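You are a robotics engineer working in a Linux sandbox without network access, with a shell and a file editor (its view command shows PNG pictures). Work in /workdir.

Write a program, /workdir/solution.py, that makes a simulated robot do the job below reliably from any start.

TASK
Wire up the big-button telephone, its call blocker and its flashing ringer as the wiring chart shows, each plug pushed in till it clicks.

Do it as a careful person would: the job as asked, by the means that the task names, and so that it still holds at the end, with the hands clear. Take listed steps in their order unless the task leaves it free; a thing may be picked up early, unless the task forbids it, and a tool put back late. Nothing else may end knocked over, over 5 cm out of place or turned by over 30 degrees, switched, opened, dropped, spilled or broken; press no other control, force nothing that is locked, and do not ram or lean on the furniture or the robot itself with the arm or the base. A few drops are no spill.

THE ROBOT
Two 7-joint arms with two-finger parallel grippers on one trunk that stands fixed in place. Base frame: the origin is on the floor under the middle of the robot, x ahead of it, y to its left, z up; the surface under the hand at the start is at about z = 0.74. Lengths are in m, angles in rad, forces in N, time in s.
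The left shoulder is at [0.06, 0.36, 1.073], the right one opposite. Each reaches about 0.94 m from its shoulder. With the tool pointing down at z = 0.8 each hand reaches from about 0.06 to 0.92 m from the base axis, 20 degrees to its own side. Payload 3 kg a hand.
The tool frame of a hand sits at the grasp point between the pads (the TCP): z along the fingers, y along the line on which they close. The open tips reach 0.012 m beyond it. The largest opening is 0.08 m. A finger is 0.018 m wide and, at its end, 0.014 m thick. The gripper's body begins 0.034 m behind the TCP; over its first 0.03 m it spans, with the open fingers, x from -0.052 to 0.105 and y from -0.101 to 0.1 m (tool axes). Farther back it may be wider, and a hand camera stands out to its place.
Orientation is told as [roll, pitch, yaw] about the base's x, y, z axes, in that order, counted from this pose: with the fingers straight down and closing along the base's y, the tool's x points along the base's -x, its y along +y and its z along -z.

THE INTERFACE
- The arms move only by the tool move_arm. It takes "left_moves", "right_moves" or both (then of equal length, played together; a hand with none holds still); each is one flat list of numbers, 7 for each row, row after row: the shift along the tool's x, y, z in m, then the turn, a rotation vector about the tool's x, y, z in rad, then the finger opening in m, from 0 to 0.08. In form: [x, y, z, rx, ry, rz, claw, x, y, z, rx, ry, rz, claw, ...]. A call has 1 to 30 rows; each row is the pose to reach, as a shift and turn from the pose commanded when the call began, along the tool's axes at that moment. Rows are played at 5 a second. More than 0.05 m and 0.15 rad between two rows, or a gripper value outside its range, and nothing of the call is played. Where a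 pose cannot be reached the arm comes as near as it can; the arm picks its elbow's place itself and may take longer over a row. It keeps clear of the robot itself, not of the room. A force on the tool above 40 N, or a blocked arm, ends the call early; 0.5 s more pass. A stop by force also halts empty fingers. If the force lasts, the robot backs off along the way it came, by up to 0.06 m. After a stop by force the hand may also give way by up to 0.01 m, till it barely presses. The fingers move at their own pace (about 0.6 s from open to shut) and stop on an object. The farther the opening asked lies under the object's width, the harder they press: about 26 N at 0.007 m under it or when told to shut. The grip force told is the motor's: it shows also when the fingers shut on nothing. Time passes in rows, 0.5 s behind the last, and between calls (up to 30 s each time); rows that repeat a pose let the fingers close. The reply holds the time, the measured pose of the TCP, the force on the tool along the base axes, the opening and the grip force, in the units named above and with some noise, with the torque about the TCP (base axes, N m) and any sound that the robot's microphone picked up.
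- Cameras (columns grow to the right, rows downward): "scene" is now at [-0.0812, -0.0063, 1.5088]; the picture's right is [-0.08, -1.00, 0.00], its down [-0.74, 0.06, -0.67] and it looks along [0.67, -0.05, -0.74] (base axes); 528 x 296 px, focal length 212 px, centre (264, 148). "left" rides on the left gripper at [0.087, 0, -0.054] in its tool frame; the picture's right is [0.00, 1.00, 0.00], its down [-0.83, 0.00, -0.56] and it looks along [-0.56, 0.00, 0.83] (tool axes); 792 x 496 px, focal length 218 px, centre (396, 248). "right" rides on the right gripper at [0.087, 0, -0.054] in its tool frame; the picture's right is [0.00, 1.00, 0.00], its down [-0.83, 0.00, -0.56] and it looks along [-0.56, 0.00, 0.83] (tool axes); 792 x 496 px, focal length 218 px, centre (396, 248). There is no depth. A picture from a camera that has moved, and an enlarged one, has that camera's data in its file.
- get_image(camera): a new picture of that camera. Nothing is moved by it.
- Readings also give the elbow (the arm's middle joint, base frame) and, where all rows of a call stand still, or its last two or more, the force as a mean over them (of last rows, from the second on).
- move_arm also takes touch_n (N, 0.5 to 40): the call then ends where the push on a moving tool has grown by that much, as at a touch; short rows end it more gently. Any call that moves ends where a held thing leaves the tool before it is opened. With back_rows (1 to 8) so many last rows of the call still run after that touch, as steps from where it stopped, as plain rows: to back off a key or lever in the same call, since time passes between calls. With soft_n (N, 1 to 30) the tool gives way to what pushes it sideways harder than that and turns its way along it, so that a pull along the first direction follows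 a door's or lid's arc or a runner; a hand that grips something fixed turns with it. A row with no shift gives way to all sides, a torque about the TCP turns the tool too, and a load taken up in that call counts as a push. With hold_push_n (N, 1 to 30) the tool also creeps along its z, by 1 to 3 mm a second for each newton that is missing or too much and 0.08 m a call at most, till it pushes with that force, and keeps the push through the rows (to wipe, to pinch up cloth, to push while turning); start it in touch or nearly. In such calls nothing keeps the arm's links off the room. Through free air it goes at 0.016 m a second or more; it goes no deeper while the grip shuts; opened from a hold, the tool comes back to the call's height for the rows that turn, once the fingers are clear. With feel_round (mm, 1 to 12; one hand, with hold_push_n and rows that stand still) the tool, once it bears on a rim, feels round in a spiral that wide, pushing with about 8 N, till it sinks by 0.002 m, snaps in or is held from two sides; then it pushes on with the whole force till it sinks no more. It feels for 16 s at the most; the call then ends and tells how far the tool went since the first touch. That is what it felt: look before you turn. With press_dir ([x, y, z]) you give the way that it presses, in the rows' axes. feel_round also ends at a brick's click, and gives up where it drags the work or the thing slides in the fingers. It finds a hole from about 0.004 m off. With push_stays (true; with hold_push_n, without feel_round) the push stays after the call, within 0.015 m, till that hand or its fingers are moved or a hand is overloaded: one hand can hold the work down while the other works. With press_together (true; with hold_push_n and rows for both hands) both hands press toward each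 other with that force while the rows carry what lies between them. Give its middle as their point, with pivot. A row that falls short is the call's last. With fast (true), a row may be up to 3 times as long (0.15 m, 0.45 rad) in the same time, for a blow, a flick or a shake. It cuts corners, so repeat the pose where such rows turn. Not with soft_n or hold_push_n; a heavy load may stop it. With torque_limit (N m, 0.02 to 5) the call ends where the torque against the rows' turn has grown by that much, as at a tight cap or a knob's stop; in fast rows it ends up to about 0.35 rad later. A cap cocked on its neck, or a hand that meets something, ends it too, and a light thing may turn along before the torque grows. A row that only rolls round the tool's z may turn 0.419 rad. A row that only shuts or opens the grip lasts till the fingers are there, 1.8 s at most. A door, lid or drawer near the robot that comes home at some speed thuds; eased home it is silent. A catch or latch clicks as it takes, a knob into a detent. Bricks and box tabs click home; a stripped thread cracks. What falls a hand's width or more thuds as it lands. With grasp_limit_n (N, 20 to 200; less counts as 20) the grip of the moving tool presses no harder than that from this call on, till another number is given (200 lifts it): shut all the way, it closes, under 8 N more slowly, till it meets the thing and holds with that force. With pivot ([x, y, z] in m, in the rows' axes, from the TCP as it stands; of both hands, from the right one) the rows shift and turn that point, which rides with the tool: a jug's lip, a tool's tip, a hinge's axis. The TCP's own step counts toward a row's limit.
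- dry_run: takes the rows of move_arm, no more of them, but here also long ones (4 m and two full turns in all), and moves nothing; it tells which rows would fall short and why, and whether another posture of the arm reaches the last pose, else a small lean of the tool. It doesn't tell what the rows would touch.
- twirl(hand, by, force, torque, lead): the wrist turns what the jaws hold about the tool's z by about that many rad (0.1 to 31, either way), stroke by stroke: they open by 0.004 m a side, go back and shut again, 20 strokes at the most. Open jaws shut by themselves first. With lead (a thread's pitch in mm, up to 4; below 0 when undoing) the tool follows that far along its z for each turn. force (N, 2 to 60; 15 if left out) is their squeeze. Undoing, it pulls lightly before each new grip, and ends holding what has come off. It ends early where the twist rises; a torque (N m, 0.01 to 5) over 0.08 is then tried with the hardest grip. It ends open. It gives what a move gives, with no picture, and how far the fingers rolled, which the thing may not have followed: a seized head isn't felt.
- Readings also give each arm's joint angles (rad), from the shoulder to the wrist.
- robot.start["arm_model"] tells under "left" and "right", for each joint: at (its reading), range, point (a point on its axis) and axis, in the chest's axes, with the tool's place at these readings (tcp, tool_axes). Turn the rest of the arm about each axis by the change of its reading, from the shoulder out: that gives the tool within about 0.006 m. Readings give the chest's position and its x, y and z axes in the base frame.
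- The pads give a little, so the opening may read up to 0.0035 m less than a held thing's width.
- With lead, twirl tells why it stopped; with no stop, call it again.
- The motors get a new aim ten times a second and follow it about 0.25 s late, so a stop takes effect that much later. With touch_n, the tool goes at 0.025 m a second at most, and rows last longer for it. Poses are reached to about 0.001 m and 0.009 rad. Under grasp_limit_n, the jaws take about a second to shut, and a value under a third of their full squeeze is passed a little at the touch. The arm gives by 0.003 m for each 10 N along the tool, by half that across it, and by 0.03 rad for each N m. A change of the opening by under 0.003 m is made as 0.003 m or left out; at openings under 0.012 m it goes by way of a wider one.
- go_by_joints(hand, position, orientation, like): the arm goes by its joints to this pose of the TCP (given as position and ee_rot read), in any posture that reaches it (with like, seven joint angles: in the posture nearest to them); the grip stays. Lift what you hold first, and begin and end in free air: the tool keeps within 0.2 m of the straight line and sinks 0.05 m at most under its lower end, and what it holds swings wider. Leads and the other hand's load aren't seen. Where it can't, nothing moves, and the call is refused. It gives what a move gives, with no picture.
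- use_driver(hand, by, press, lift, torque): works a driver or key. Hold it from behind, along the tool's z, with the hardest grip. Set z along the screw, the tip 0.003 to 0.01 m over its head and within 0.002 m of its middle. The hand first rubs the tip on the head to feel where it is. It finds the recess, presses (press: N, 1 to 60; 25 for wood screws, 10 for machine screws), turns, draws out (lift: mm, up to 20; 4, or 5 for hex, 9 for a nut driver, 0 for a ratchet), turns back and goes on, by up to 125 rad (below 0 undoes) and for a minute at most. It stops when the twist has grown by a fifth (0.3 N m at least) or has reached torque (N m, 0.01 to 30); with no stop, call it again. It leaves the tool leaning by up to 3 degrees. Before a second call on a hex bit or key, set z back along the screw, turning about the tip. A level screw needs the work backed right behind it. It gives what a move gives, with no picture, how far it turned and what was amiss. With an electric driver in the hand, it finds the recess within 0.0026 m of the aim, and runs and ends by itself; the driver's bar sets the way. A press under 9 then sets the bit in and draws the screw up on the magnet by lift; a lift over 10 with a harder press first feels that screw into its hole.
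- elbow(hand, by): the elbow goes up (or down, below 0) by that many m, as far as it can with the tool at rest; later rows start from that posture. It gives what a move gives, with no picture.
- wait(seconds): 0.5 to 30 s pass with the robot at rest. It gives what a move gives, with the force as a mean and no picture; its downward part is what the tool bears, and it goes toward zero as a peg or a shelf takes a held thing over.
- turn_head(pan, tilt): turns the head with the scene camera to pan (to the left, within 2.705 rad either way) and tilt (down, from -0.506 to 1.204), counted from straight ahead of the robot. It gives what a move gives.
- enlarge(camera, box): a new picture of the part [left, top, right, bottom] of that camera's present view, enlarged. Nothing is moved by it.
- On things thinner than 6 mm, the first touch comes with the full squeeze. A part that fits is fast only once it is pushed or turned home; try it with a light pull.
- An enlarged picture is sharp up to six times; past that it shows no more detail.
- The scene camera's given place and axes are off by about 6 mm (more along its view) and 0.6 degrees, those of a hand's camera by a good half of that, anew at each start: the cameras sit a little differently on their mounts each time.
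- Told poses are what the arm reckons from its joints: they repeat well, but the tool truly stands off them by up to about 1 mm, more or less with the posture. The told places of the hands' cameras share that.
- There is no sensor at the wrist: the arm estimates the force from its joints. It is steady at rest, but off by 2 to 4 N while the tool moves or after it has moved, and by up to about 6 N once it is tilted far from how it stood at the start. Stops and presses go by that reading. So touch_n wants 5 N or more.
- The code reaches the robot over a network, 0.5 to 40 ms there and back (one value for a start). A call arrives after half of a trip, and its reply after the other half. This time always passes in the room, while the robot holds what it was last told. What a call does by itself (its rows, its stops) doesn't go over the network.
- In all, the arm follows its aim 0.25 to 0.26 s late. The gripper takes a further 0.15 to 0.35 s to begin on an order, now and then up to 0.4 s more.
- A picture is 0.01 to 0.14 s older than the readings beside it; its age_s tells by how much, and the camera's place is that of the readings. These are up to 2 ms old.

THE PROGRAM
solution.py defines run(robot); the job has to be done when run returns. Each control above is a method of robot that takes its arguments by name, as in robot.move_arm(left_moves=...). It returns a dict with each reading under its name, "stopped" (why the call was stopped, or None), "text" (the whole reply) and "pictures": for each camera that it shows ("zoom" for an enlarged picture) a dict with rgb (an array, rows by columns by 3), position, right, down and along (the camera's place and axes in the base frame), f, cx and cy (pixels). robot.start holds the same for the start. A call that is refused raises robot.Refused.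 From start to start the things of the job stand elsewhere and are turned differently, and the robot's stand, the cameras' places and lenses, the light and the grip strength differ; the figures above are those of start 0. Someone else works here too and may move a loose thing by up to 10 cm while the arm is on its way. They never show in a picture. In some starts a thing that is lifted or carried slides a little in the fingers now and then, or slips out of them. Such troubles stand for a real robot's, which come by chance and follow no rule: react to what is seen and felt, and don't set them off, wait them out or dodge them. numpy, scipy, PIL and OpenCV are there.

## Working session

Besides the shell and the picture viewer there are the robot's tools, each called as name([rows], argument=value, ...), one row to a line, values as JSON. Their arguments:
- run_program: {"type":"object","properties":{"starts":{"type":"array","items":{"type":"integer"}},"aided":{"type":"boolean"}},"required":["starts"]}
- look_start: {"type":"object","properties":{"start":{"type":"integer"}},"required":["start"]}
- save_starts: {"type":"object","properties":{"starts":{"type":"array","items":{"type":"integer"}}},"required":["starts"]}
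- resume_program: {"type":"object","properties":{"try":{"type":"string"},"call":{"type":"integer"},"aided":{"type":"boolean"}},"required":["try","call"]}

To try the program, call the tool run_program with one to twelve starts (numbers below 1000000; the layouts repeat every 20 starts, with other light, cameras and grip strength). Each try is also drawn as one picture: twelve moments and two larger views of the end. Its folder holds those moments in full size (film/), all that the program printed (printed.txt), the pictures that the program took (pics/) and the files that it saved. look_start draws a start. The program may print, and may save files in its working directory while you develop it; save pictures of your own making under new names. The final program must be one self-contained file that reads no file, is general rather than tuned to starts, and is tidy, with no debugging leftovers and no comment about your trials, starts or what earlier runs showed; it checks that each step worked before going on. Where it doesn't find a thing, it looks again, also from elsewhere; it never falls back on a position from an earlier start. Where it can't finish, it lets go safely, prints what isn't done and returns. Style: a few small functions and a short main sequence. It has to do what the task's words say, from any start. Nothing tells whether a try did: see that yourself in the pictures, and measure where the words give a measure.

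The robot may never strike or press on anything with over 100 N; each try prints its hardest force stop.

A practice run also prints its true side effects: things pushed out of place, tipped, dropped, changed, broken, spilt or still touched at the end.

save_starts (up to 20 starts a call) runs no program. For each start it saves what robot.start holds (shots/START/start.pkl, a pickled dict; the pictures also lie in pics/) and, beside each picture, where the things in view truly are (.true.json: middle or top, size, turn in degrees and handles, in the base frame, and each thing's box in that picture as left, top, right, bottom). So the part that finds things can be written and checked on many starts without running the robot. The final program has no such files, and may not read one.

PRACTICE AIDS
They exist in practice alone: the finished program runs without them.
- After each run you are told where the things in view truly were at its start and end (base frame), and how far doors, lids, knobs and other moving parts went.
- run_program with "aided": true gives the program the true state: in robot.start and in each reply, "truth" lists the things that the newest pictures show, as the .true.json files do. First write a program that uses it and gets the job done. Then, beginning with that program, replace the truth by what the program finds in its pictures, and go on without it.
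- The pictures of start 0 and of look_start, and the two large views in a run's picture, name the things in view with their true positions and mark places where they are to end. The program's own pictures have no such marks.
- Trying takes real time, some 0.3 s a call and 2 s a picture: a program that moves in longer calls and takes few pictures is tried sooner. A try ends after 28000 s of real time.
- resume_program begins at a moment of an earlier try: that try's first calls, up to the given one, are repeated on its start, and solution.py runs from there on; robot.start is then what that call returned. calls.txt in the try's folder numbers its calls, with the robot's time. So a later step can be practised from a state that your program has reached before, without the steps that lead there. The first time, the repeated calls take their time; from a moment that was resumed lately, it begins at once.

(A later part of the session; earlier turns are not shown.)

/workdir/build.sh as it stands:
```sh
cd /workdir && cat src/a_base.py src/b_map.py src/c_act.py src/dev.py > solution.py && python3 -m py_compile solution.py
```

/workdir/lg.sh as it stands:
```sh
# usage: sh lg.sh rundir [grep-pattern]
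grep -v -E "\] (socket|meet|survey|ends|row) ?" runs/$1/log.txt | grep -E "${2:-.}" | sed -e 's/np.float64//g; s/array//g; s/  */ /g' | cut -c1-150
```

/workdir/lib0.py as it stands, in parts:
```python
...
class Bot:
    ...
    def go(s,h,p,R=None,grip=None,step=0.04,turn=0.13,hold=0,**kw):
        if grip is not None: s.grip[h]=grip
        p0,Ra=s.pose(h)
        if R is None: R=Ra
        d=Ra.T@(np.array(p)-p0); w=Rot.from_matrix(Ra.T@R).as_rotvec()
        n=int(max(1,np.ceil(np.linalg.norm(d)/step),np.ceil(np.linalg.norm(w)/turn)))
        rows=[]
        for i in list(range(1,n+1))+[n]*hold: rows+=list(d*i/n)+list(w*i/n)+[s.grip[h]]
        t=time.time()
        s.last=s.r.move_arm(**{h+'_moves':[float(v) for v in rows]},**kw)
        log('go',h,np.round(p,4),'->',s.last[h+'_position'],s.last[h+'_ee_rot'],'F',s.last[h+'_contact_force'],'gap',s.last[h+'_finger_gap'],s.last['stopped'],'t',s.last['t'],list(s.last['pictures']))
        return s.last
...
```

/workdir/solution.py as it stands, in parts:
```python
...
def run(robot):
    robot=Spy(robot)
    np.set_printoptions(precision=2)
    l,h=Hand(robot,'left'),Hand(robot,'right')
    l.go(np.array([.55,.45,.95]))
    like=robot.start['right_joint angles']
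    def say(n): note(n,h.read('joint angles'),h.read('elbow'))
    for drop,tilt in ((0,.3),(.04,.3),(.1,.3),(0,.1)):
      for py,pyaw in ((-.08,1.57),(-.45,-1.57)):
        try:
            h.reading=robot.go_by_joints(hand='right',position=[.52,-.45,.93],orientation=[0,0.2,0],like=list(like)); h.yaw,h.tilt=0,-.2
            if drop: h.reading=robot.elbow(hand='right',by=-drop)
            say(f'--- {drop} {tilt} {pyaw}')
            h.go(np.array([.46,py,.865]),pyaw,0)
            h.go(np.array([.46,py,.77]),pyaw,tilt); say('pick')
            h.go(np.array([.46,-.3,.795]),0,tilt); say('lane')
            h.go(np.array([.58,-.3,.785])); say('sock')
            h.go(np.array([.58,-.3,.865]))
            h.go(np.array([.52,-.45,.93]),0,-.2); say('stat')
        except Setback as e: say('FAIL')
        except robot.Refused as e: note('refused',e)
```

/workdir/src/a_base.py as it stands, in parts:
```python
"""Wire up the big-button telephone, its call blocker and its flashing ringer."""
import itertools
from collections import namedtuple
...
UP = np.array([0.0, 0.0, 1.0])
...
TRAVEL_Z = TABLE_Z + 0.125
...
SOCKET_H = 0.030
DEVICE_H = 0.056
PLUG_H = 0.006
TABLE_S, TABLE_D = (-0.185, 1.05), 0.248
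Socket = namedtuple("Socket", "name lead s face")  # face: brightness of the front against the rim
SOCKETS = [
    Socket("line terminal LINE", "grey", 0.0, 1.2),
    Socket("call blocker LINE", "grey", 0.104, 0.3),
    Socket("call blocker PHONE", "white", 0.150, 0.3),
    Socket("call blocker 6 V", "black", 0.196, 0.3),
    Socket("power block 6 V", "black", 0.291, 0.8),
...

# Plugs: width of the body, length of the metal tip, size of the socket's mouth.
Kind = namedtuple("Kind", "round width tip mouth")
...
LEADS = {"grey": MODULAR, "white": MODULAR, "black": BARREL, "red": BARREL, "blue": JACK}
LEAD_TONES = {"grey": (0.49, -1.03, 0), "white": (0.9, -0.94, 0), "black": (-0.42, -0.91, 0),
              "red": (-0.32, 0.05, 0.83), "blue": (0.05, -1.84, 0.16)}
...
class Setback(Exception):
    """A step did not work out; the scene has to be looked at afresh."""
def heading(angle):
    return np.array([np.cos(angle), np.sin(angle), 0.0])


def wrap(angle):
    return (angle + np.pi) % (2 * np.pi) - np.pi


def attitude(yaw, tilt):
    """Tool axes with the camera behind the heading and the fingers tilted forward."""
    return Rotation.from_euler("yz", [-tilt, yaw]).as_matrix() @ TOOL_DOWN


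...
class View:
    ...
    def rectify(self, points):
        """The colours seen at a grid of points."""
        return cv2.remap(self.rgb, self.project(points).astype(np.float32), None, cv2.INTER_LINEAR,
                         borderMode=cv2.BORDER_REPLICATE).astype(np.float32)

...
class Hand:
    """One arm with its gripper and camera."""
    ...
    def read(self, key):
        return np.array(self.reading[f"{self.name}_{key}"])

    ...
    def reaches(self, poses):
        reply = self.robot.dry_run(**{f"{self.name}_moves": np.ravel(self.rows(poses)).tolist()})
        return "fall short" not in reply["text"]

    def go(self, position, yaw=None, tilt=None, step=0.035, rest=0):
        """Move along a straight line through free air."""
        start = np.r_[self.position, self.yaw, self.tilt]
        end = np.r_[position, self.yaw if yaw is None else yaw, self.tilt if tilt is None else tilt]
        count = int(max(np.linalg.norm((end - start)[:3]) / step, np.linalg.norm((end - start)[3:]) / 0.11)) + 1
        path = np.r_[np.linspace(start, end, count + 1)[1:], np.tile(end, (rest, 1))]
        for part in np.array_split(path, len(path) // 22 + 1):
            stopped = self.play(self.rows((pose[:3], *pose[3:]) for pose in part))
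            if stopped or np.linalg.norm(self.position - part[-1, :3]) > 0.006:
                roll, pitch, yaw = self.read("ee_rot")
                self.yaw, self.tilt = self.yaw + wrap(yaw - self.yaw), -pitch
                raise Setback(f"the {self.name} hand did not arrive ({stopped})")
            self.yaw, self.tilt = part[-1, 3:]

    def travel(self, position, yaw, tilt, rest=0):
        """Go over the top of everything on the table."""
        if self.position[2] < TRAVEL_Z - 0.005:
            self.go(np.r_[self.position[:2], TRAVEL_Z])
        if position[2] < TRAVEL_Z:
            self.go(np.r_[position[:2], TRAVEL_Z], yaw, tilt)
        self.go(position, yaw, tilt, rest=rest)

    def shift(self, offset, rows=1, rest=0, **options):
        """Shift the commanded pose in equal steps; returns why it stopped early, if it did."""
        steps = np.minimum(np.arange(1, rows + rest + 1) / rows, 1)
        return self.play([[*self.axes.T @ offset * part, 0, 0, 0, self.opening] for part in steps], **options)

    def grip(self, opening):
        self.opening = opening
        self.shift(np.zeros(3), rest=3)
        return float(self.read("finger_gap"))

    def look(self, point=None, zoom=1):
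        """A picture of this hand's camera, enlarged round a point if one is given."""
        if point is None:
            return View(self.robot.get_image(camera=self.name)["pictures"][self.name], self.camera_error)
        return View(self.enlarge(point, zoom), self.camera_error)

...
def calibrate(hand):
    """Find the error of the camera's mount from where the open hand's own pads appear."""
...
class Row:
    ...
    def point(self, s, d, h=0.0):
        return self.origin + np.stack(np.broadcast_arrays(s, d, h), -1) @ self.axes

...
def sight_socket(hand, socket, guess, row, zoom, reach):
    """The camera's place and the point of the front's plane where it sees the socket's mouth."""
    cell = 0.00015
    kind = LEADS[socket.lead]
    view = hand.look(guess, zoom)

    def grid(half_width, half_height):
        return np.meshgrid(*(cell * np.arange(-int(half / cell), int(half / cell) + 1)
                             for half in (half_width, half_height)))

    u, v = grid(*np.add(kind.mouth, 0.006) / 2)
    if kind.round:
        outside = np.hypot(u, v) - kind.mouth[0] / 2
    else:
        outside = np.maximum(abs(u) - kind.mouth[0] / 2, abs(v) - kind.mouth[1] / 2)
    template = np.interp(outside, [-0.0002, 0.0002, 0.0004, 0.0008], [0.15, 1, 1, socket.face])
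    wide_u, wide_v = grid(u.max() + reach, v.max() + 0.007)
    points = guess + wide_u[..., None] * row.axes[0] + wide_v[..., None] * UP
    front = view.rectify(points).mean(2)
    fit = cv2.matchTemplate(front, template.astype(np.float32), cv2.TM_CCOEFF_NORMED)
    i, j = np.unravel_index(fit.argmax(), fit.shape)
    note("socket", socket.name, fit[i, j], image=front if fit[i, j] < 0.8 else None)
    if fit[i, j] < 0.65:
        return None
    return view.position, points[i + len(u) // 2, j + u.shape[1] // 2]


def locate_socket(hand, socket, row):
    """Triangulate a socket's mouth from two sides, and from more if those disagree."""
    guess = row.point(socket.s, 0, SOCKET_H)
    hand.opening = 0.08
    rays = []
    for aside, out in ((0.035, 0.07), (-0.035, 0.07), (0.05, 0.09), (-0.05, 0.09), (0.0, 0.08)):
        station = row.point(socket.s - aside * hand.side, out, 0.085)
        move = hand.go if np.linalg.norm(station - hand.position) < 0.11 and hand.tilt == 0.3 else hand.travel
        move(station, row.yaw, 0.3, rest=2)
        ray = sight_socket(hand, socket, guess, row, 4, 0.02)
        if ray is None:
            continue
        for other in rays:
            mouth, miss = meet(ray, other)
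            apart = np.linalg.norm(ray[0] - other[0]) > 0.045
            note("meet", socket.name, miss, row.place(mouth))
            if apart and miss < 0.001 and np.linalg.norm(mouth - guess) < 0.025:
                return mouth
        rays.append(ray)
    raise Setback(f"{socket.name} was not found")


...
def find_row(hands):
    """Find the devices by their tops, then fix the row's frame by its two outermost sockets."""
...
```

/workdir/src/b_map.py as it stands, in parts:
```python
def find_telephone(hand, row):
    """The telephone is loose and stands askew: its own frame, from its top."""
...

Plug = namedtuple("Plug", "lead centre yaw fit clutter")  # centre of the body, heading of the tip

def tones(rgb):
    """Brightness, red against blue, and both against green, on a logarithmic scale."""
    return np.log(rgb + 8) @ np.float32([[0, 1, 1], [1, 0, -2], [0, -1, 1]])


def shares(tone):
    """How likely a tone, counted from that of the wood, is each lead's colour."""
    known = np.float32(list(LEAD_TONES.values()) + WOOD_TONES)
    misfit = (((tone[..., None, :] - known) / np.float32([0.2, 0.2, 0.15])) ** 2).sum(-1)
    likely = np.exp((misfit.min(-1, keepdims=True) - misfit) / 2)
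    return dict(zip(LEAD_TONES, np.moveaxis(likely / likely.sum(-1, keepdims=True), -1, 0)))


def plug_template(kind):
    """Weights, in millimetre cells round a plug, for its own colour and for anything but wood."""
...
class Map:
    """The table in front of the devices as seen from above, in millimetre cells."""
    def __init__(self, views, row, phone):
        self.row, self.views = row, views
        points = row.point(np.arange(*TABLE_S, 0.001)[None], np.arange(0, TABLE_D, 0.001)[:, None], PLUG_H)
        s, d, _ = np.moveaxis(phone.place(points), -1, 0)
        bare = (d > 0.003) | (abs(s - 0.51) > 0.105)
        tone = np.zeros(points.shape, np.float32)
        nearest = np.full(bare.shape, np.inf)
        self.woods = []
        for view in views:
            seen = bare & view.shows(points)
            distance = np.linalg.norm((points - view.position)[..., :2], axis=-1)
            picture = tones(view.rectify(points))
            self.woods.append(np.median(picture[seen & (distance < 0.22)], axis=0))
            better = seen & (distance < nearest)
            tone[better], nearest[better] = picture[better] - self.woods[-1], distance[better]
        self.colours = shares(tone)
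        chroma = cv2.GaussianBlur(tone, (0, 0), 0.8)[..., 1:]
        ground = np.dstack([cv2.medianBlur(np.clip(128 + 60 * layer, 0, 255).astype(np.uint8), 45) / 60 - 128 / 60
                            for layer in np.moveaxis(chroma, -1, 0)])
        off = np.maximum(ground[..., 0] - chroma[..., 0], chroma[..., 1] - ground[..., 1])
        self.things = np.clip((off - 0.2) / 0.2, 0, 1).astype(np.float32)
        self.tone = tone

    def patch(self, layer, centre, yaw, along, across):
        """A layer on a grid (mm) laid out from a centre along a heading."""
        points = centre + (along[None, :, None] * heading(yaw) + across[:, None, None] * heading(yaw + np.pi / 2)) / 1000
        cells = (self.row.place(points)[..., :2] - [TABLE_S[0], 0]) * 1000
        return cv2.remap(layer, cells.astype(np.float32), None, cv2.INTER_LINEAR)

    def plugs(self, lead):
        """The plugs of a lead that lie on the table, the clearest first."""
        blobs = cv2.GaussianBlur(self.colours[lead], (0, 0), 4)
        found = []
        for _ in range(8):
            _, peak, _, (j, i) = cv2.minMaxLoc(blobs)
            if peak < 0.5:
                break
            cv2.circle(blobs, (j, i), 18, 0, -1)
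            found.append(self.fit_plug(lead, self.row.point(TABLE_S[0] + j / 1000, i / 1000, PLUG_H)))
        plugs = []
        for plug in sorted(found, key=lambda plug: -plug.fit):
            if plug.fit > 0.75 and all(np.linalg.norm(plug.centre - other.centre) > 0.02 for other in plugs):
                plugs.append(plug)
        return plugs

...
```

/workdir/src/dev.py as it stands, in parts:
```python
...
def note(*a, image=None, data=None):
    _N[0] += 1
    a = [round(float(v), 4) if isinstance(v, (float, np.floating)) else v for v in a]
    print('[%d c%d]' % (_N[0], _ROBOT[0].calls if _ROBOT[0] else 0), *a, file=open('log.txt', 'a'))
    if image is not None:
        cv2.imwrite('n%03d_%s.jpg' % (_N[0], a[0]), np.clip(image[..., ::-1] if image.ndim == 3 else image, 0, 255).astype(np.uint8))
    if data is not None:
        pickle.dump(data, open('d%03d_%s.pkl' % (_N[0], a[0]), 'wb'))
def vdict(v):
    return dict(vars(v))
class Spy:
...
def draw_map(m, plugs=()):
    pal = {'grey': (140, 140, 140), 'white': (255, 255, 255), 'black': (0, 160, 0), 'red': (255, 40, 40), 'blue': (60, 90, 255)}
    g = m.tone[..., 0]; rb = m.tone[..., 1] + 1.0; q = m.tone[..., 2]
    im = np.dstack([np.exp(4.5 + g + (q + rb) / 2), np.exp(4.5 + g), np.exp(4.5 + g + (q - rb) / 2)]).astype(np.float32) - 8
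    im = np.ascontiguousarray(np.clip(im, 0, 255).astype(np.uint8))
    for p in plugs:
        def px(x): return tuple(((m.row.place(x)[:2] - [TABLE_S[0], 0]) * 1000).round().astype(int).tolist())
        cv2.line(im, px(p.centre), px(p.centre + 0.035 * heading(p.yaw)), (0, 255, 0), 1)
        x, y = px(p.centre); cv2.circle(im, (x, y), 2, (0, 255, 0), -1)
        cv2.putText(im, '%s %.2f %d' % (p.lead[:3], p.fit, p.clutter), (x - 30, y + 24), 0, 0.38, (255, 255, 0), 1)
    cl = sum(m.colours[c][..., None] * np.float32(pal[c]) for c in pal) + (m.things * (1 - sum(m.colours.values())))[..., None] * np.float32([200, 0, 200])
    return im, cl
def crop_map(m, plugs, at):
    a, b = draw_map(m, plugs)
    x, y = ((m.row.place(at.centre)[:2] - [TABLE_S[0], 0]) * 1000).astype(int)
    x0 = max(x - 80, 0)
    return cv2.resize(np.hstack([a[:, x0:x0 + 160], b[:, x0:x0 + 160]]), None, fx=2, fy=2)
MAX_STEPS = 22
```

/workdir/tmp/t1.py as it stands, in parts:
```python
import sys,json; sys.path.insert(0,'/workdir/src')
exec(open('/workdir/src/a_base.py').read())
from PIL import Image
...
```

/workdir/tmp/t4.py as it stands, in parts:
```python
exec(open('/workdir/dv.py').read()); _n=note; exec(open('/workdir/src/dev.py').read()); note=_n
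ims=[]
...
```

```bash
cd /workdir && python3 - <<'E'
s=open('/workdir/src/a_base.py').read()
s=s.replace('''# Plugs: width of the body, length of the metal tip, size of the socket's mouth.
Kind = namedtuple("Kind", "round width tip mouth")
MODULAR = Kind(False, 0.015, 0.014, (0.013, 0.0091))
BARREL = Kind(True, 0.012, 0.010, (0.0066, 0.0066))
JACK = Kind(True, 0.012, 0.015, (0.0043, 0.0043))
LEADS = {"grey": MODULAR, "white": MODULAR, "black": BARREL, "red": BARREL, "blue": JACK}
''','''# The leads, those with the smallest loops first: length, width of a plug's body, length of its
# metal tip, and the size of the mouth that takes it.
Lead = namedtuple("Lead", "length width tip mouth")
LEADS = {
    "black": Lead(0.31, 0.012, 0.010, (0.0066, 0.0066)),
    "grey": Lead(0.30, 0.015, 0.014, (0.0130, 0.0091)),
    "blue": Lead(0.33, 0.012, 0.015, (0.0043, 0.0043)),
    "white": Lead(0.51, 0.015, 0.014, (0.0130, 0.0091)),
    "red": Lead(0.61, 0.012, 0.010, (0.0066, 0.0066)),
}
''').replace("if kind.round:","if kind.mouth[0] == kind.mouth[1]:")
s=s.replace('''    def shift(self, offset''','''    def unwind(self, position, yaw):
        """Bring the arm back to its plain posture, with the fingers straight down."""
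        self.reading = self.robot.go_by_joints(hand=self.name, position=position.tolist(), orientation=[0, 0, yaw],
                                               like=[0, 0.1, 0, 2.2, 0, 1, 0])
        self.yaw, self.tilt = yaw, 0.0

    def shift(self, offset''')
s=s.replace('''        move = hand.go if np.linalg.norm(station - hand.position) < 0.11 and hand.tilt == 0.3 else hand.travel
        move(station, row.yaw, 0.3, rest=2)
''','''        move(station, row.yaw, 0.2, rest=2)
        move = hand.go
''').replace("    rays = []\n","    rays, move = [], hand.travel\n")
s=s.replace('''                raise Setback(f"the {self.name} hand did not arrive ({stopped})")''','''                note("short", self.reading["text"][-420:].replace("\\n", " "), self.read("joint angles"))
                raise Setback(f"the {self.name} hand did not arrive")''')
open('/workdir/src/a_base.py','w').write(s)

s=open('/workdir/src/b_map.py').read()
s=s.replace('Plug = namedtuple("Plug", "lead centre yaw fit clutter")  # centre of the body, heading of the tip','Part = namedtuple("Part", "lead centre yaw width")  # a plug\'s body, headed like its tip, or a piece of cable')
a=s.index('    def plugs(self, lead):')
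s=s[:a]+'''    def cell(self, column, line):
        return self.row.point(TABLE_S[0] + column / 1000, line / 1000, PLUG_H)

    def plugs(self, lead):
        """The plugs of a lead that lie on the table, the clearest first."""
        blobs = cv2.GaussianBlur(self.colours[lead], (0, 0), 4)
        found = []
        while len(found) < 8 and blobs.max() > 0.5:
            peak = cv2.minMaxLoc(blobs)[3]
            cv2.circle(blobs, peak, 18, 0, -1)
            found.append(self.fit_plug(lead, self.cell(*peak)))
        plugs = []
        for fit, plug in sorted(found, key=lambda pair: -pair[0]):
            if fit > 0.75 and all(np.linalg.norm(plug.centre - other.centre) > 0.02 for other in plugs):
                plugs.append(plug)
                self.fits[id(plug)] = fit
        return plugs

    def fit_plug(self, lead, near):
        layers = list(zip((self.colours[lead], self.things), plug_template(LEADS[lead])))

        def place(yaw):
            fit = sum(cv2.matchTemplate(self.patch(layer, near, yaw, np.arange(-58, 59), np.arange(-19, 20)),
                                        weights, cv2.TM_CCORR) for layer, weights in layers)
            _, best, _, (j, i) = cv2.minMaxLoc(fit)
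            return best, yaw, near + ((j - 14) * heading(yaw) + (i - 5) * heading(yaw + np.pi / 2)) / 1000

        rough = max(map(place, np.radians(np.arange(0, 360, 6))))[1]
        fit, yaw, centre = max(map(place, rough + np.radians(np.arange(-5, 6))))
        return fit, Part(lead, centre, wrap(yaw), LEADS[lead].width)

    def cable(self, lead):
        """Straight, thin pieces of a lead."""
        core = cv2.GaussianBlur(self.colours[lead], (0, 0), 1.2)
        cells = np.argwhere(core > 0.5)[:, ::-1]
        pieces, unvisited = [], np.ones(len(cells), bool)
        while unvisited.any():
            distance = np.linalg.norm(cells - cells[unvisited][0], axis=1)
            unvisited &= distance > 8
            near = cells[distance < 11]
            if len(near) > 35:
                spread, axes = np.linalg.eigh(np.cov(near.T))
                along = axes[:, 1] @ self.row.axes[:2]
                if spread[0] < 3.5 and spread[1] > 25:
                    pieces.append(Part(lead, self.cell(*near.mean(0)), np.arctan2(along[1], along[0]), CABLE_WIDTH))
        return pieces

    def clutter(self, part):
        """How much lies where the fingers would come down beside a part; about 1 for a cable."""
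        beside = 500 * part.width + np.arange(2.5, 18)
        others = self.things * (1 - self.colours[part.lead])
        return self.patch(others, part.centre, part.yaw, np.arange(-15, 7), np.r_[-beside, beside]).sum() / 100

    def seated(self, lead, points):
        """How much of a lead's colour shows at some points above the table."""
        best = np.argmin([np.linalg.norm(view.position - points.mean(0)) for view in self.views])
        return shares(tones(self.views[best].rectify(points[None])) - self.woods[best])[lead].mean()
'''
s=s.replace("        self.tone = tone\n","        self.tone, self.fits = tone, {}\n")
open('/workdir/src/b_map.py','w').write(s)
s=open('/workdir/src/a_base.py').read()
s=s.replace("PLUG_H = 0.006\n","PLUG_H, CABLE_WIDTH = 0.006, 0.004\n")
open('/workdir/src/a_base.py','w').write(s)
d=open('/workdir/src/dev.py').read()
d=d.replace("'%s %.2f %d' % (p.lead[:3], p.fit, p.clutter)","'%.2f %.1f' % (m.fits.get(id(p), 0), m.clutter(p))").replace("MAX_STEPS = 22","MAX_STEPS = 26")
open('/workdir/src/dev.py','w').write(d)
E
cat > src/c_act.py <<'E'


# ---------------------------------------------------------------- the bench

TILTS = (0.12, 0.3)  # forward tilts of the fingers; the greater reaches farther and clears the handset
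HOLD_BACK = 0.005  # the TCP grips this far behind the middle of a plug's body
LANE_D, CARRY_H = 0.135, 0.055
PROBES = [(0, 0), (0, -2.2), (0, 2.2), (0, -4.4), (0, 4.4), (2, 0), (-2, 0), (0, 6.6), (0, -6.6)]  # mm aside, up
GRIPPER = np.array([(x, y, -0.034) for x in (-0.018, 0.018) for y in np.arange(-0.1, 0.101, 0.005)]
                   + [(x, y, z) for x, z in ((-0.052, -0.046), (0.087, -0.041)) for y in (-0.018, 0, 0.018)]
                   + [(x, y, z) for x in (-0.009, 0.009) for y, z in
                      ((-0.026, 0.012), (0, 0.012), (0.026, 0.012), (-0.045, -0.012), (0.045, -0.012))])


class Bench:
    """The hands, where the devices stand and which sockets have their plugs."""

    def __init__(self, robot):
        self.hands = [Hand(robot, "left"), Hand(robot, "right")]
        self.row = self.phone = None
        self.wired = set()
        self.failures = []

    def frame(self, socket):
        return self.phone if socket.name.startswith("telephone") else self.row

    def open_sockets(self, lead):
        return [socket for socket in SOCKETS if socket.lead == lead and socket not in self.wired]

    def anchor(self, lead):
        """Where the cable leaves the socket if just one end of the lead is plugged in."""
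        ends = [socket for socket in self.wired if socket.lead == lead]
        return self.frame(ends[0]).point(ends[0].s, 0.036, PLUG_H) if ends else None

    def clearance(self, position, yaw, tilt):
        """How far the gripper stays off the devices and the plugs in them."""
        row, phone = self.row, self.phone
        blocks = [(row, -0.034, 0.034, 0, 0.058), (row, 0.08, 0.365, 0, 0.062), (row, 0.66, 0.78, 0, 0.06),
                  (row, 0.73, 0.77, -0.03, 0.09), (phone, 0.41, 0.61, 0, 0.06), (phone, 0.545, 0.595, -0.008, 0.092)]
        blocks += [(self.frame(socket), socket.s - 0.008, socket.s + 0.008, 0.036, 0.035) for socket in self.wired]
        points = position + GRIPPER @ attitude(yaw, tilt).T
        gaps = []
        for frame, left, right, front, top in blocks:
            s, d, h = frame.place(points).T
            gaps.append(np.max([left - s, s - right, d - front, h - top], axis=0).min())
        return min(gaps)

    def hemmed_in(self, part, margin=0.005):
        return self.clearance(*grasp_pose(part, TILTS[0])) < margin

    def withdraw(self, hand):
        """Lift a hand away from the devices and untwist its arm if need be."""
        s, d, h = self.row.place(hand.position)
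        away = self.row.point(s, max(d, 0.17), 0.2)
        if h < 0.17:
            with contextlib.suppress(Setback):
                hand.travel(away, self.row.yaw, 0.0)
        if abs(hand.read("joint angles")[[2, 4]]).max() > 0.8:
            note("unwind", hand.name, hand.read("joint angles"))
            hand.unwind(away, self.row.yaw)

    def survey(self):
        """Map the table from four places; the hands end up out of each other's way."""
        views = []
        for hand in sorted(self.hands, key=lambda hand: abs(self.row.place(hand.position)[0] - 0.375)):
            self.withdraw(hand)
            hand.opening = 0.08
            for s in 0.375 - hand.side * np.array([0.15, 0.44]):
                hand.travel(self.row.point(s, 0.06, 0.18), self.row.yaw, -0.2, rest=1)
                views.append(hand.look(self.row.point(s, 0.145), 1.6))
        return Map(views, self.row, self.phone)


# ---------------------------------------------------------------- handling

def tips_below(tilt):
    return 0.012 * np.cos(tilt) + 0.009 * abs(np.sin(tilt))


def grasp_pose(part, tilt):
    return part.centre - HOLD_BACK * heading(part.yaw) + (tips_below(tilt) + 0.001 - PLUG_H) * UP, part.yaw, tilt


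def hover_pose(part):
    return np.r_[(part.centre + 0.055 * heading(part.yaw))[:2], TRAVEL_Z], part.yaw, -0.05


def seated_pose(frame, mouth, tilt):
    return mouth - (0.013 + HOLD_BACK) * heading(frame.yaw) + (tips_below(tilt) + 0.001 - PLUG_H) * UP, frame.yaw, tilt


def touch_down(hand, position, yaw, tilt):
    """Lower the fingertips till they touch; returns how far above the table that was."""
    hand.go(position + 0.02 * UP, yaw, tilt)
    if not hand.shift(-0.023 * UP, rows=12, touch_n=6):
        hand.shift(-0.002 * UP, rows=2, touch_n=5)
    return hand.position[2] + 0.001 - position[2]


def pick(bench, hand, part, tilt):
    """Look at a part from close above, take it by its sides and lift it; returns the height of the grip."""
    hand.opening = part.width + 0.008
    hand.travel(*hover_pose(part), rest=1)
    close = Map([hand.look(part.centre, 1.6)], bench.row, bench.phone)
    if part.width == CABLE_WIDTH:
        seen = [piece._replace(yaw=part.yaw + wrap(2 * (piece.yaw - part.yaw)) / 2) for piece in close.cable(part.lead)]
    else:
        seen = [plug._replace(yaw=part.yaw + wrap(plug.yaw - part.yaw)) for plug in close.plugs(part.lead)]
    found = min(seen, key=lambda other: np.linalg.norm(other.centre - part.centre), default=None)
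    note("close", found and (bench.row.place(found.centre), found.yaw - bench.row.yaw, close.clutter(found)), image=crop_map(close, seen, part))
    if (not found or np.linalg.norm(found.centre - part.centre) > 0.02 or abs(found.yaw - part.yaw) > 0.6
            or bench.hemmed_in(found, 0.002)):
        raise Setback(f"the {part.lead} lead does not lie as it seemed")
    position, yaw, tilt = grasp_pose(found, tilt)
    hand.go(position + 0.06 * UP, yaw, tilt)
    excess = touch_down(hand, position, yaw, tilt)
    if excess > 0.4 * part.width + 0.0005:
        note("excess", excess)
        raise Setback(f"something is in the way of the fingers at the {part.lead} lead")
    hand.shift(0.0007 * UP)
    gap = hand.grip(0)
    note("grip", excess, gap, hand.read("gripper_force"), bench.row.place(hand.position))
    if abs(gap + 0.001 - part.width) > 0.002:
        raise Setback(f"the fingers did not close on the {part.lead} lead")
    s, d, h = bench.row.place(hand.position)
    hand.go(bench.row.point(s, d, CARRY_H), step=0.02)
    return h


def put_down(bench, hand):
    """Set what the hand holds on the table, clear of the devices, and lift the open fingers off it."""
    if hand.opening == 0 and hand.read("finger_gap") > 0.002:
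        hand.shift((0.017 - bench.row.place(hand.position)[2]) * UP, rows=14, touch_n=6)
    if hand.opening < 0.02:
        hand.grip(0.022)
    with contextlib.suppress(Setback):
        hand.go(np.r_[hand.position[:2], max(hand.position[2], TRAVEL_Z)])


def carry(bench, hand, position, yaw):
    """Take the held plug low along the lane in front of the devices."""
    s, d, _ = bench.row.place(hand.position)
    if d < LANE_D - 0.01:
        hand.go(bench.row.point(s, LANE_D, CARRY_H), step=0.025)
    hand.go(position, yaw, step=0.025)


def probe(hand, frame, home, tip, offset):
    """Offer the plug gently, a little off the socket's middle; returns how far its tip went in."""
    ahead = heading(frame.yaw)
    hand.shift(min((home - hand.position) @ ahead - tip - 0.005, 0) * ahead)
    for _ in range(2):
        hand.go(home - (tip + 0.006) * ahead + np.array(offset) @ frame.axes[::2] / 1000, rest=1)
    hand.shift((tip + 0.005) * ahead, rows=9, touch_n=9)
    note("probe", offset, frame.place(hand.position) - frame.place(home), hand.read("contact_force"))
    return tip - (home - hand.position) @ ahead


def insert(hand, frame, home, tip):
    """Feel the held plug's tip into the mouth and push till it clicks."""
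    ahead = heading(frame.yaw)
    hand.go(np.r_[(home - (tip + 0.01) * ahead)[:2], hand.position[2]])
    hand.clicked = False
    depths = {}
    for offset in PROBES:
        depths[offset] = probe(hand, frame, home, tip, offset)
        if hand.clicked or depths[offset] > 0.0028:
            break
    else:
        probe(hand, frame, home, tip, max(depths, key=depths.get))
    peak = 0
    while not hand.clicked and (hand.position - home) @ ahead < 0.035 and -hand.read("contact_force") @ ahead < 32:
        if hand.shift(0.0013 * ahead, rest=1):
            break
        peak = max(peak, -hand.read("contact_force") @ ahead)
    note("push", hand.clicked, frame.place(hand.position) - frame.place(home), peak, hand.read("contact_force"))
    return hand.clicked


def connect(bench, hand, plug, socket, tilt):
    """Find the socket, fetch the plug and click it in."""
    frame, tip = bench.frame(socket), LEADS[plug.lead].tip
    mouth = locate_socket(hand, socket, frame)
    grip_h = pick(bench, hand, plug, tilt)
    home = seated_pose(frame, mouth, tilt)[0]
    home[2] = bench.row.origin[2] + grip_h + SOCKET_H - PLUG_H
    lane = frame.point(socket.s, LANE_D, CARRY_H)
    carry(bench, hand, lane, frame.yaw)
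    if not insert(hand, frame, home, tip):
        hand.go(home - (tip + 0.01) * heading(frame.yaw), step=0.01)
        hand.go(frame.point(socket.s, 0.11, CARRY_H))
        raise Setback(f"the plug did not click into {socket.name}")
    bench.wired.add(socket)
    hand.grip(plug.width + 0.009)
    hand.go(np.r_[(hand.position - 0.01 * heading(frame.yaw))[:2], TRAVEL_Z])


def rake(bench, plug):
    """Draw a plug away from the devices with the backs of the shut fingers."""
    row, tilt = bench.row, 0.4
    out = row.axes[1]
    start = plug.centre - 0.02 * out + (tips_below(tilt) + 0.001 - PLUG_H) * UP
    while bench.clearance(start, row.yaw, tilt) < 0.003:
        start = start + 0.001 * out
    moved = plug._replace(yaw=plug.yaw + np.clip(2 * (plug.yaw - row.yaw), -0.3, 0.3) * (abs(plug.yaw - row.yaw) < 1.3))
    while bench.hemmed_in(moved, 0.02) and row.place(moved.centre)[1] < 0.18:
        moved = moved._replace(centre=moved.centre + 0.002 * out)
    way = ((moved.centre - start) @ out - 0.01) * out
    hand = bench.hands[int(start[1] < 0)]
    hand.opening = 0
    hand.travel(start + 0.06 * UP, row.yaw, tilt)
    excess = touch_down(hand, start, row.yaw, tilt)
    if excess > 0.005:
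        stopped = hand.shift(way, rows=16, hold_push_n=5)
    else:
        hand.shift(0.001 * UP)
        stopped = hand.shift(way, rows=16, touch_n=12)
    note("rake", plug.lead, row.place(start), way @ out, excess, stopped)
    hand.go(np.r_[(hand.position - 0.002 * out)[:2], TRAVEL_Z])


# ---------------------------------------------------------------- choosing

def crowded(part, plugs):
    """Whether a finger would come down on another plug."""
    axes = np.array([heading(part.yaw), heading(part.yaw + np.pi / 2)])
    for other in plugs:
        line = other.centre + np.linspace(-0.012, 0.018, 7)[:, None] * heading(other.yaw)
        along, across = abs((line - part.centre) @ axes.T + [HOLD_BACK, 0]).T - other.width / 2
        if ((along < 0.009) & (across < part.width / 2 + 0.016)).any():
            return True
    return False


def without(plugs, plug):
    return [other for other in plugs if other is not plug]


def tug_moves(bench, table, plug, others):
    """Ways to shift a plug by its cable to where it is easy to take, the best first."""
    row, anchor = bench.row, bench.anchor(plug.lead)
    grips = []
    for piece in table.cable(plug.lead):
        distance = np.linalg.norm(piece.centre - plug.centre)
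        raised = anchor is not None and np.linalg.norm(piece.centre - anchor) < 0.08
        for end_on in (piece, piece._replace(yaw=wrap(piece.yaw + np.pi))):
            if distance > 0.03 and abs(end_on.yaw - row.yaw) < 2 and not (raised or bench.hemmed_in(end_on)):
                grips.append((15 * distance + 2 * table.clutter(end_on) + 5 * crowded(end_on, others), end_on))
    moves = []
    for cost, piece in sorted(grips, key=lambda grip: grip[0])[:5]:
        for far, way, turn in itertools.product((0.03, 0.06, 0.1, 0.15), np.arange(12) * np.pi / 6, (0, -0.6, 0.6, -1.2, 1.2)):
            target = piece._replace(centre=piece.centre + far * heading(way), yaw=piece.yaw + turn)
            laid = plug._replace(centre=target.centre + Rotation.from_rotvec(turn * UP).apply(plug.centre - piece.centre),
                                 yaw=wrap(plug.yaw + turn))
            s, d, _ = row.place(laid.centre)
            slack = LEADS[plug.lead].length - 0.08 - np.linalg.norm(piece.centre - plug.centre)
            taut = anchor is not None and (np.linalg.norm(target.centre - anchor)
                                           > max(slack, np.linalg.norm(piece.centre - anchor)))
            if (-0.14 < s < 0.9 and 0.06 < d < 0.21 and row.place(target.centre)[1] < 0.23 and not taut
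                    and not bench.hemmed_in(target) and not bench.hemmed_in(laid, 0.015)):
                moves.append((cost + 6 * far + 0.4 * abs(turn) + table.clutter(laid) + 5 * crowded(laid, others)
                              + 5 * max(abs(laid.yaw - row.yaw) - 1.5, 0), piece, target))
    return sorted(moves, key=lambda move: move[0])


def tug(bench, table, plug, others):
    """Pinch the cable behind a plug that cannot be taken, and lay the plug elsewhere."""
    for cost, piece, target in tug_moves(bench, table, plug, others)[:40]:
        for hand in bench.hands[::1 if piece.centre[1] > 0 else -1]:
            if hand.reaches([hover_pose(piece), grasp_pose(piece, 0.0), grasp_pose(target, 0.0)]):
                note("tug", cost, bench.row.place(piece.centre), piece.yaw, bench.row.place(target.centre), target.yaw)
                pick(bench, hand, piece, 0.0)
                hand.go(np.r_[grasp_pose(target, 0.0)[0][:2], hand.position[2]], target.yaw, step=0.015)
                return put_down(bench, hand)
    raise Setback(f"the {plug.lead} lead offers no hold")


def hidden_end(bench, table, lead):
    """Where the end of a lead must be that has left the open table."""
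    anchor, pieces = bench.anchor(lead), table.cable(lead)
    if not pieces:
        raise Setback(f"the {lead} lead is not in sight")
    root = np.mean([piece.centre for piece in pieces], axis=0) if anchor is None else anchor
    last = max(pieces, key=lambda piece: np.linalg.norm(piece.centre - root))
    yaw = wrap(last.yaw + np.pi * (heading(last.yaw) @ (last.centre - root) < 0))
    return Part(lead, last.centre + 0.06 * heading(yaw), yaw, LEADS[lead].width)


def move_lead(bench, hand, plug, s, yaw):
    note("move", hand.name, s, yaw)
    pick(bench, hand, plug, TILTS[0])
    carry(bench, hand, bench.row.point(s, LANE_D + 0.015, CARRY_H), yaw)
    put_down(bench, hand)


def socket_for(bench, plug, plugs):
    """The left end of a lead goes to its left socket, so that the cable does not cross itself."""
    sockets = bench.open_sockets(plug.lead)
    mates = [other for other in without(plugs, plug) if other.lead == plug.lead]
    return sockets[-1] if mates and (plug.centre - mates[0].centre) @ bench.row.axes[0] > 0 else sockets[0]


def work_on(bench, table, plug, plugs):
    """Take one plug a step nearer to its socket."""
    row, others, sockets = bench.row, without(plugs, plug), bench.open_sockets(plug.lead)
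    failed = sum(old.lead == plug.lead and np.linalg.norm(old.centre - plug.centre) < 0.01 for old in bench.failures)
    if bench.hemmed_in(plug) and failed % 3 != 2:
        bench.failures.append(plug)
        return rake(bench, plug)
    hands = [hand for hand in bench.hands if hand.reaches([hover_pose(plug), grasp_pose(plug, TILTS[0])])]
    if not hands or bench.hemmed_in(plug) or (crowded(plug, others) + failed) % 2:
        return tug(bench, table, plug, others)
    if len(sockets) == 2 and all(other.lead != plug.lead for other in others):
        middle = (sockets[0].s + sockets[1].s) / 2
        side = 1 if row.place(plug.centre - 0.15 * heading(plug.yaw))[0] > middle else -1
        hand = max(hands, key=lambda hand: hand.side * (0.375 - middle + 0.2 * side))
        return move_lead(bench, hand, plug, middle - 0.2 * side, row.yaw + 1.3 * side)
    socket = socket_for(bench, plug, plugs)
    frame = bench.frame(socket)
    mouth = frame.point(socket.s, 0, SOCKET_H)
    for hand, tilt in itertools.product(sorted(hands, key=lambda hand: -hand.side * mouth[1]), TILTS):
        seated = seated_pose(frame, mouth, tilt)
        path = [hover_pose(plug), grasp_pose(plug, tilt), (frame.point(socket.s, LANE_D, CARRY_H), frame.yaw, tilt),
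                (seated[0] + 0.02 * heading(frame.yaw), frame.yaw, tilt)]
        if bench.clearance(*seated) > 0.0025 and hand.reaches(path):
            note("connect", hand.name, socket.name, tilt)
            connect(bench, hand, plug, socket, tilt)
            if frame is bench.phone:
                bench.phone = find_telephone(hand, row)
            return
    move_lead(bench, hands[0], plug, row.place(np.array([mouth[0], 0, 0]))[0], row.yaw)


def effort(bench, table, plug, plugs):
    """Begun leads come first, then those that lie near the devices, and plugs that lie free."""
    ends = [other for other in plugs if other.lead == plug.lead]
    socket = socket_for(bench, plug, plugs)
    backwards = (plug.centre - bench.frame(socket).point(socket.s, 0.1)) @ heading(plug.yaw)
    return (0.5 * list(LEADS).index(plug.lead) - 8 * (bench.anchor(plug.lead) is not None)
            + 12 * min(bench.row.place(end.centre)[1] for end in ends) + 5 * max(backwards, 0)
            + table.clutter(plug) + 3 * crowded(plug, without(plugs, plug)) + 1.5 * bench.hemmed_in(plug)
            + sum(old.lead == plug.lead and 1 + (np.linalg.norm(old.centre - plug.centre) < 0.01) for old in bench.failures))


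def step(bench, table):
    """Do the most promising next thing."""
    plugs = [plug for lead in LEADS for plug in table.plugs(lead)[:len(bench.open_sockets(lead))]]
    note("survey", image=draw_map(table, plugs)[0], data=([vdict(v) for v in table.views], vars(bench.row), vars(bench.phone), [tuple(s) for s in bench.wired]))
    lost = [hidden_end(bench, table, lead) for lead in LEADS
            if bench.open_sockets(lead) and all(plug.lead != lead for plug in plugs)]
    plug = min(plugs + lost, key=lambda plug: effort(bench, table, plug, plugs + lost))
    note("chosen", plug.lead, bench.row.place(plug.centre), plug.yaw - bench.row.yaw, effort(bench, table, plug, plugs + lost), len(lost))
    try:
        if any(plug is end for end in lost):
            tug(bench, table, plug, plugs)
        else:
            work_on(bench, table, plug, plugs)
    except Setback:
        bench.failures.append(plug)
        raise


def run(robot):
    robot = Spy(robot)
    bench = Bench(robot)
    for hand in bench.hands:
        calibrate(hand)
    bench.row = find_row(bench.hands)
    bench.phone = find_telephone(bench.hands[1], bench.row)
    for _ in range(MAX_STEPS):
        try:
            table = bench.survey()
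            note("seated", [(s.lead, round(float(table.seated(s.lead, bench.frame(s).point(s.s, np.linspace(0.016, 0.03, 8), 0.033))), 2)) for s in SOCKETS if s in bench.wired],
                 "open", max([0] + [round(float(table.seated(s.lead, bench.frame(s).point(s.s, np.linspace(0.016, 0.03, 8), 0.033))), 2) for s in SOCKETS if s not in bench.wired]))
            if len(bench.wired) == len(SOCKETS):
                break
            step(bench, table)
        except Setback as setback:
            note("SETBACK", setback)
            for hand in bench.hands:
                put_down(bench, hand)
    note("end", len(bench.wired), image=draw_map(table)[0], data=([vdict(v) for v in table.views], vars(bench.row), vars(bench.phone), [tuple(s) for s in bench.wired]))
    print("Not done:", len(SOCKETS) - len(bench.wired))
E
sed -i 's/^import itertools/import contextlib\nimport itertools/' src/a_base.py; sed -i 's/(socket|meet|survey|ends|row)/(socket|meet|survey|ends|row|seated)/' lg.sh; sh build.sh
```

```text
(no output)
```

run_program(starts=[0,3,5,9])

```text
start 0: the program ran to its end; ended at 982 s after 713 calls; force stops 0; side effects: none; picture: runs/017_start0/film.png
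truly, at the start (base frame, m): grey telephone lead middle [0.569, 0.105, 0.743]; grey lead plug middle [0.603, 0.254, 0.746], turned -13.0 degrees; grey lead plug middle [0.533, -0.043, 0.746], turned 167.0 degrees; white telephone lead middle [0.474, -0.033, 0.743]; white lead plug middle [0.468, 0.223, 0.746], turned -6.0 degrees; white lead plug middle [0.467, -0.289, 0.746], turned 180.0 degrees; blue telephone lead middle [0.486, -0.252, 0.743]; blue lead plug middle [0.493, -0.083, 0.746], turned -2.0 degrees; blue lead plug middle [0.48, -0.42, 0.746], turned 178.0 degrees; black telephone lead middle [0.569, -0.119, 0.743]; black lead plug middle [0.576, 0.038, 0.746], turned -3.0 degrees; black lead plug middle [0.562, -0.275, 0.746], turned 177.0 degrees; red telephone lead middle [0.462, 0.01, 0.744]; red lead plug middle [0.517, 0.309, 0.746], turned -2.0 degrees; red lead plug middle [0.404, -0.29, 0.746], turned 169.0 degrees; big-button telephone handset middle [0.714, -0.301, 0.815], turned -92.0 degrees
truly, at the end (base frame, m): grey telephone lead middle [0.543, 0.216, 0.758]; grey lead plug middle [0.625, 0.273, 0.77], turned -92.0 degrees; grey lead plug middle [0.622, 0.168, 0.77], turned -92.0 degrees; white telephone lead middle [0.519, -0.007, 0.754]; white lead plug middle [0.62, 0.123, 0.77], turned -93.0 degrees; white lead plug middle [0.611, -0.192, 0.77], turned -92.0 degrees; blue telephone lead middle [0.519, -0.35, 0.756]; blue lead plug middle [0.608, -0.282, 0.77], turned -92.0 degrees; blue lead plug middle [0.603, -0.419, 0.77], turned -92.0 degrees; black telephone lead middle [0.544, 0.002, 0.759]; black lead plug middle [0.617, 0.076, 0.77], turned -91.0 degrees; black lead plug middle [0.613, -0.019, 0.77], turned -91.0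 degrees; red telephone lead middle [0.482, -0.264, 0.754]; red lead plug middle [0.612, -0.066, 0.77], turned 90.0 degrees; red lead plug middle [0.598, -0.475, 0.77], turned 89.0 degrees; big-button telephone handset middle [0.715, -0.301, 0.815], turned -92.0 degrees
Not done: 0

start 3: the program ran to its end; ended at 951 s after 649 calls; force stops 0; side effects: none; picture: runs/017_start3/film.png
truly, at the start (base frame, m): grey telephone lead middle [0.624, 0.117, 0.743]; grey lead plug middle [0.615, 0.27, 0.746], turned 3.0 degrees; grey lead plug middle [0.631, -0.036, 0.746], turned -177.0 degrees; white telephone lead middle [0.663, -0.158, 0.744]; white lead plug middle [0.693, 0.095, 0.746], turned 3.0 degrees; white lead plug middle [0.646, -0.411, 0.75], turned -175.0 degrees; blue telephone lead middle [0.638, -0.349, 0.743]; blue lead plug middle [0.609, -0.183, 0.746], turned 10.0 degrees; blue lead plug middle [0.665, -0.515, 0.746], turned -172.0 degrees; black telephone lead middle [0.685, -0.196, 0.773]; black lead plug middle [0.655, -0.058, 0.746], turned -4.0 degrees; black lead plug middle [0.791, -0.284, 0.804], turned -112.0 degrees; red telephone lead middle [0.571, -0.038, 0.743]; red lead plug middle [0.564, 0.268, 0.746], turned 1.0 degrees; red lead plug middle [0.578, -0.344, 0.746], turned -179.0 degrees; big-button telephone handset middle [0.791, -0.321, 0.815], turned -104.0 degrees
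truly, at the end (base frame, m): grey telephone lead middle [0.624, 0.114, 0.743]; grey lead plug middle [0.615, 0.267, 0.746], turned 3.0 degrees; grey lead plug middle [0.631, -0.039, 0.746], turned -179.0 degrees; white telephone lead middle [0.662, -0.159, 0.743]; white lead plug middle [0.694, 0.096, 0.746], turned 1.0 degrees; white lead plug middle [0.609, -0.411, 0.746], turned 166.0 degrees; blue telephone lead middle [0.604, -0.126, 0.754]; blue lead plug middle [0.689, -0.258, 0.77], turned -111.0 degrees; blue lead plug middle [0.617, -0.008, 0.749], turned -106.0 degrees; black telephone lead middle [0.679, -0.183, 0.772]; black lead plug middle [0.653, -0.05, 0.746], turned -11.0 degrees; black lead plug middle [0.789, -0.269, 0.804], turned -118.0 degrees; red telephone lead middle [0.571, -0.039, 0.743]; red lead plug middle [0.563, 0.267, 0.746], turned 2.0 degrees; red lead plug middle [0.578, -0.345, 0.746], turned -179.0 degrees; big-button telephone handset middle [0.785, -0.308, 0.815], turned -109.0 degrees
Not done: 9

start 5: the program ran to its end; ended at 851 s after 640 calls; force stops 0; side effects: none; picture: runs/017_start5/film.png
truly, at the start (base frame, m): grey telephone lead middle [0.592, 0.205, 0.743]; grey lead plug middle [0.61, 0.357, 0.746], turned -7.0 degrees; grey lead plug middle [0.572, 0.053, 0.746], turned 173.0 degrees; white telephone lead middle [0.556, -0.128, 0.743]; white lead plug middle [0.524, 0.127, 0.746], turned 7.0 degrees; white lead plug middle [0.588, -0.385, 0.746], turned -173.0 degrees; blue telephone lead middle [0.503, -0.166, 0.743]; blue lead plug middle [0.505, 0.003, 0.746], turned -1.0 degrees; blue lead plug middle [0.501, -0.334, 0.746], turned 179.0 degrees; black telephone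 lead middle [0.601, 0.004, 0.743]; black lead plug middle [0.62, 0.159, 0.746], turned -7.0 degrees; black lead plug middle [0.581, -0.151, 0.746], turned 173.0 degrees; red telephone lead middle [0.48, -0.007, 0.743]; red lead plug middle [0.493, 0.299, 0.746], turned -2.0 degrees; red lead plug middle [0.467, -0.313, 0.746], turned 178.0 degrees; big-button telephone handset middle [0.752, -0.246, 0.815], turned -96.0 degrees
truly, at the end (base frame, m): grey telephone lead middle [0.62, 0.286, 0.759]; grey lead plug middle [0.707, 0.333, 0.77], turned -96.0 degrees; grey lead plug middle [0.696, 0.229, 0.77], turned -97.0 degrees; white telephone lead middle [0.565, 0.039, 0.751]; white lead plug middle [0.69, 0.183, 0.77], turned -95.0 degrees; white lead plug middle [0.658, -0.13, 0.77], turned -97.0 degrees; blue telephone lead middle [0.553, -0.282, 0.757]; blue lead plug middle [0.647, -0.219, 0.77], turned -96.0 degrees; blue lead plug middle [0.632, -0.355, 0.77], turned -96.0 degrees; black telephone lead middle [0.579, 0.104, 0.755]; black lead plug middle [0.645, 0.172, 0.746], turned -89.0 degrees; black lead plug middle [0.674, 0.043, 0.771], turned -97.0 degrees; red telephone lead middle [0.524, -0.198, 0.751]; red lead plug middle [0.668, -0.004, 0.77], turned -96.0 degrees; red lead plug middle [0.624, -0.411, 0.77], turned -96.0 degrees; big-button telephone handset middle [0.753, -0.246, 0.815], turned -96.0 degrees
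Not done: 0

start 9: the program ran to its end; ended at 827 s after 618 calls; force stops 0; side effects: tl black lead a on the floor; tl black lead b on the floor; picture: runs/017_start9/film.png
truly, at the start (base frame, m): grey telephone lead middle [0.682, 0.25, 0.743]; grey lead plug middle [0.657, 0.401, 0.746], turned 9.0 degrees; grey lead plug middle [0.706, 0.099, 0.746], turned -171.0 degrees; white telephone lead middle [0.686, 0.025, 0.743]; white lead plug middle [0.663, 0.281, 0.746], turned 7.0 degrees; white lead plug middle [0.711, -0.23, 0.746], turned -169.0 degrees; blue telephone lead middle [0.68, -0.173, 0.743]; blue lead plug middle [0.631, -0.012, 0.746], turned 16.0 degrees; blue lead plug middle [0.728, -0.335, 0.746], turned -165.0 degrees; black telephone lead middle [0.561, -0.054, 0.744]; black lead plug middle [0.458, -0.012, 0.669], turned 159.0 degrees; black lead plug middle [0.701, -0.112, 0.747], turned -137.0 degrees; red telephone lead middle [0.537, 0.058, 0.743]; red lead plug middle [0.493, 0.361, 0.746], turned 8.0 degrees; red lead plug middle [0.583, -0.245, 0.746], turned -172.0 degrees; big-button telephone handset middle [0.829, -0.125, 0.815], turned -83.0 degrees
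truly, at the end (base frame, m): grey telephone lead middle [0.621, 0.368, 0.758]; grey lead plug middle [0.696, 0.435, 0.77], turned -85.0 degrees; grey lead plug middle [0.705, 0.331, 0.77], turned -84.0 degrees; white telephone lead middle [0.61, 0.112, 0.751]; white lead plug middle [0.708, 0.285, 0.77], turned -84.0 degrees; white lead plug middle [0.727, -0.033, 0.77], turned -81.0 degrees; blue telephone lead middle [0.663, -0.203, 0.757]; blue lead plug middle [0.742, -0.122, 0.77], turned -81.0 degrees; blue lead plug middle [0.756, -0.255, 0.77], turned -85.0 degrees; black telephone lead middle [0.321, 0.297, 0.007]; black lead plug middle [0.459, 0.37, 0.006], turned 122.0 degrees; black lead plug middle [0.173, 0.253, 0.006], turned -80.0 degrees; red telephone lead middle [0.621, -0.122, 0.749]; red lead plug middle [0.723, 0.096, 0.77], turned -84.0 degrees; red lead plug middle [0.759, -0.311, 0.769], turned -85.0 degrees; big-button telephone handset middle [0.849, -0.12, 0.815], turned -81.0 degrees
Not done: 2
```

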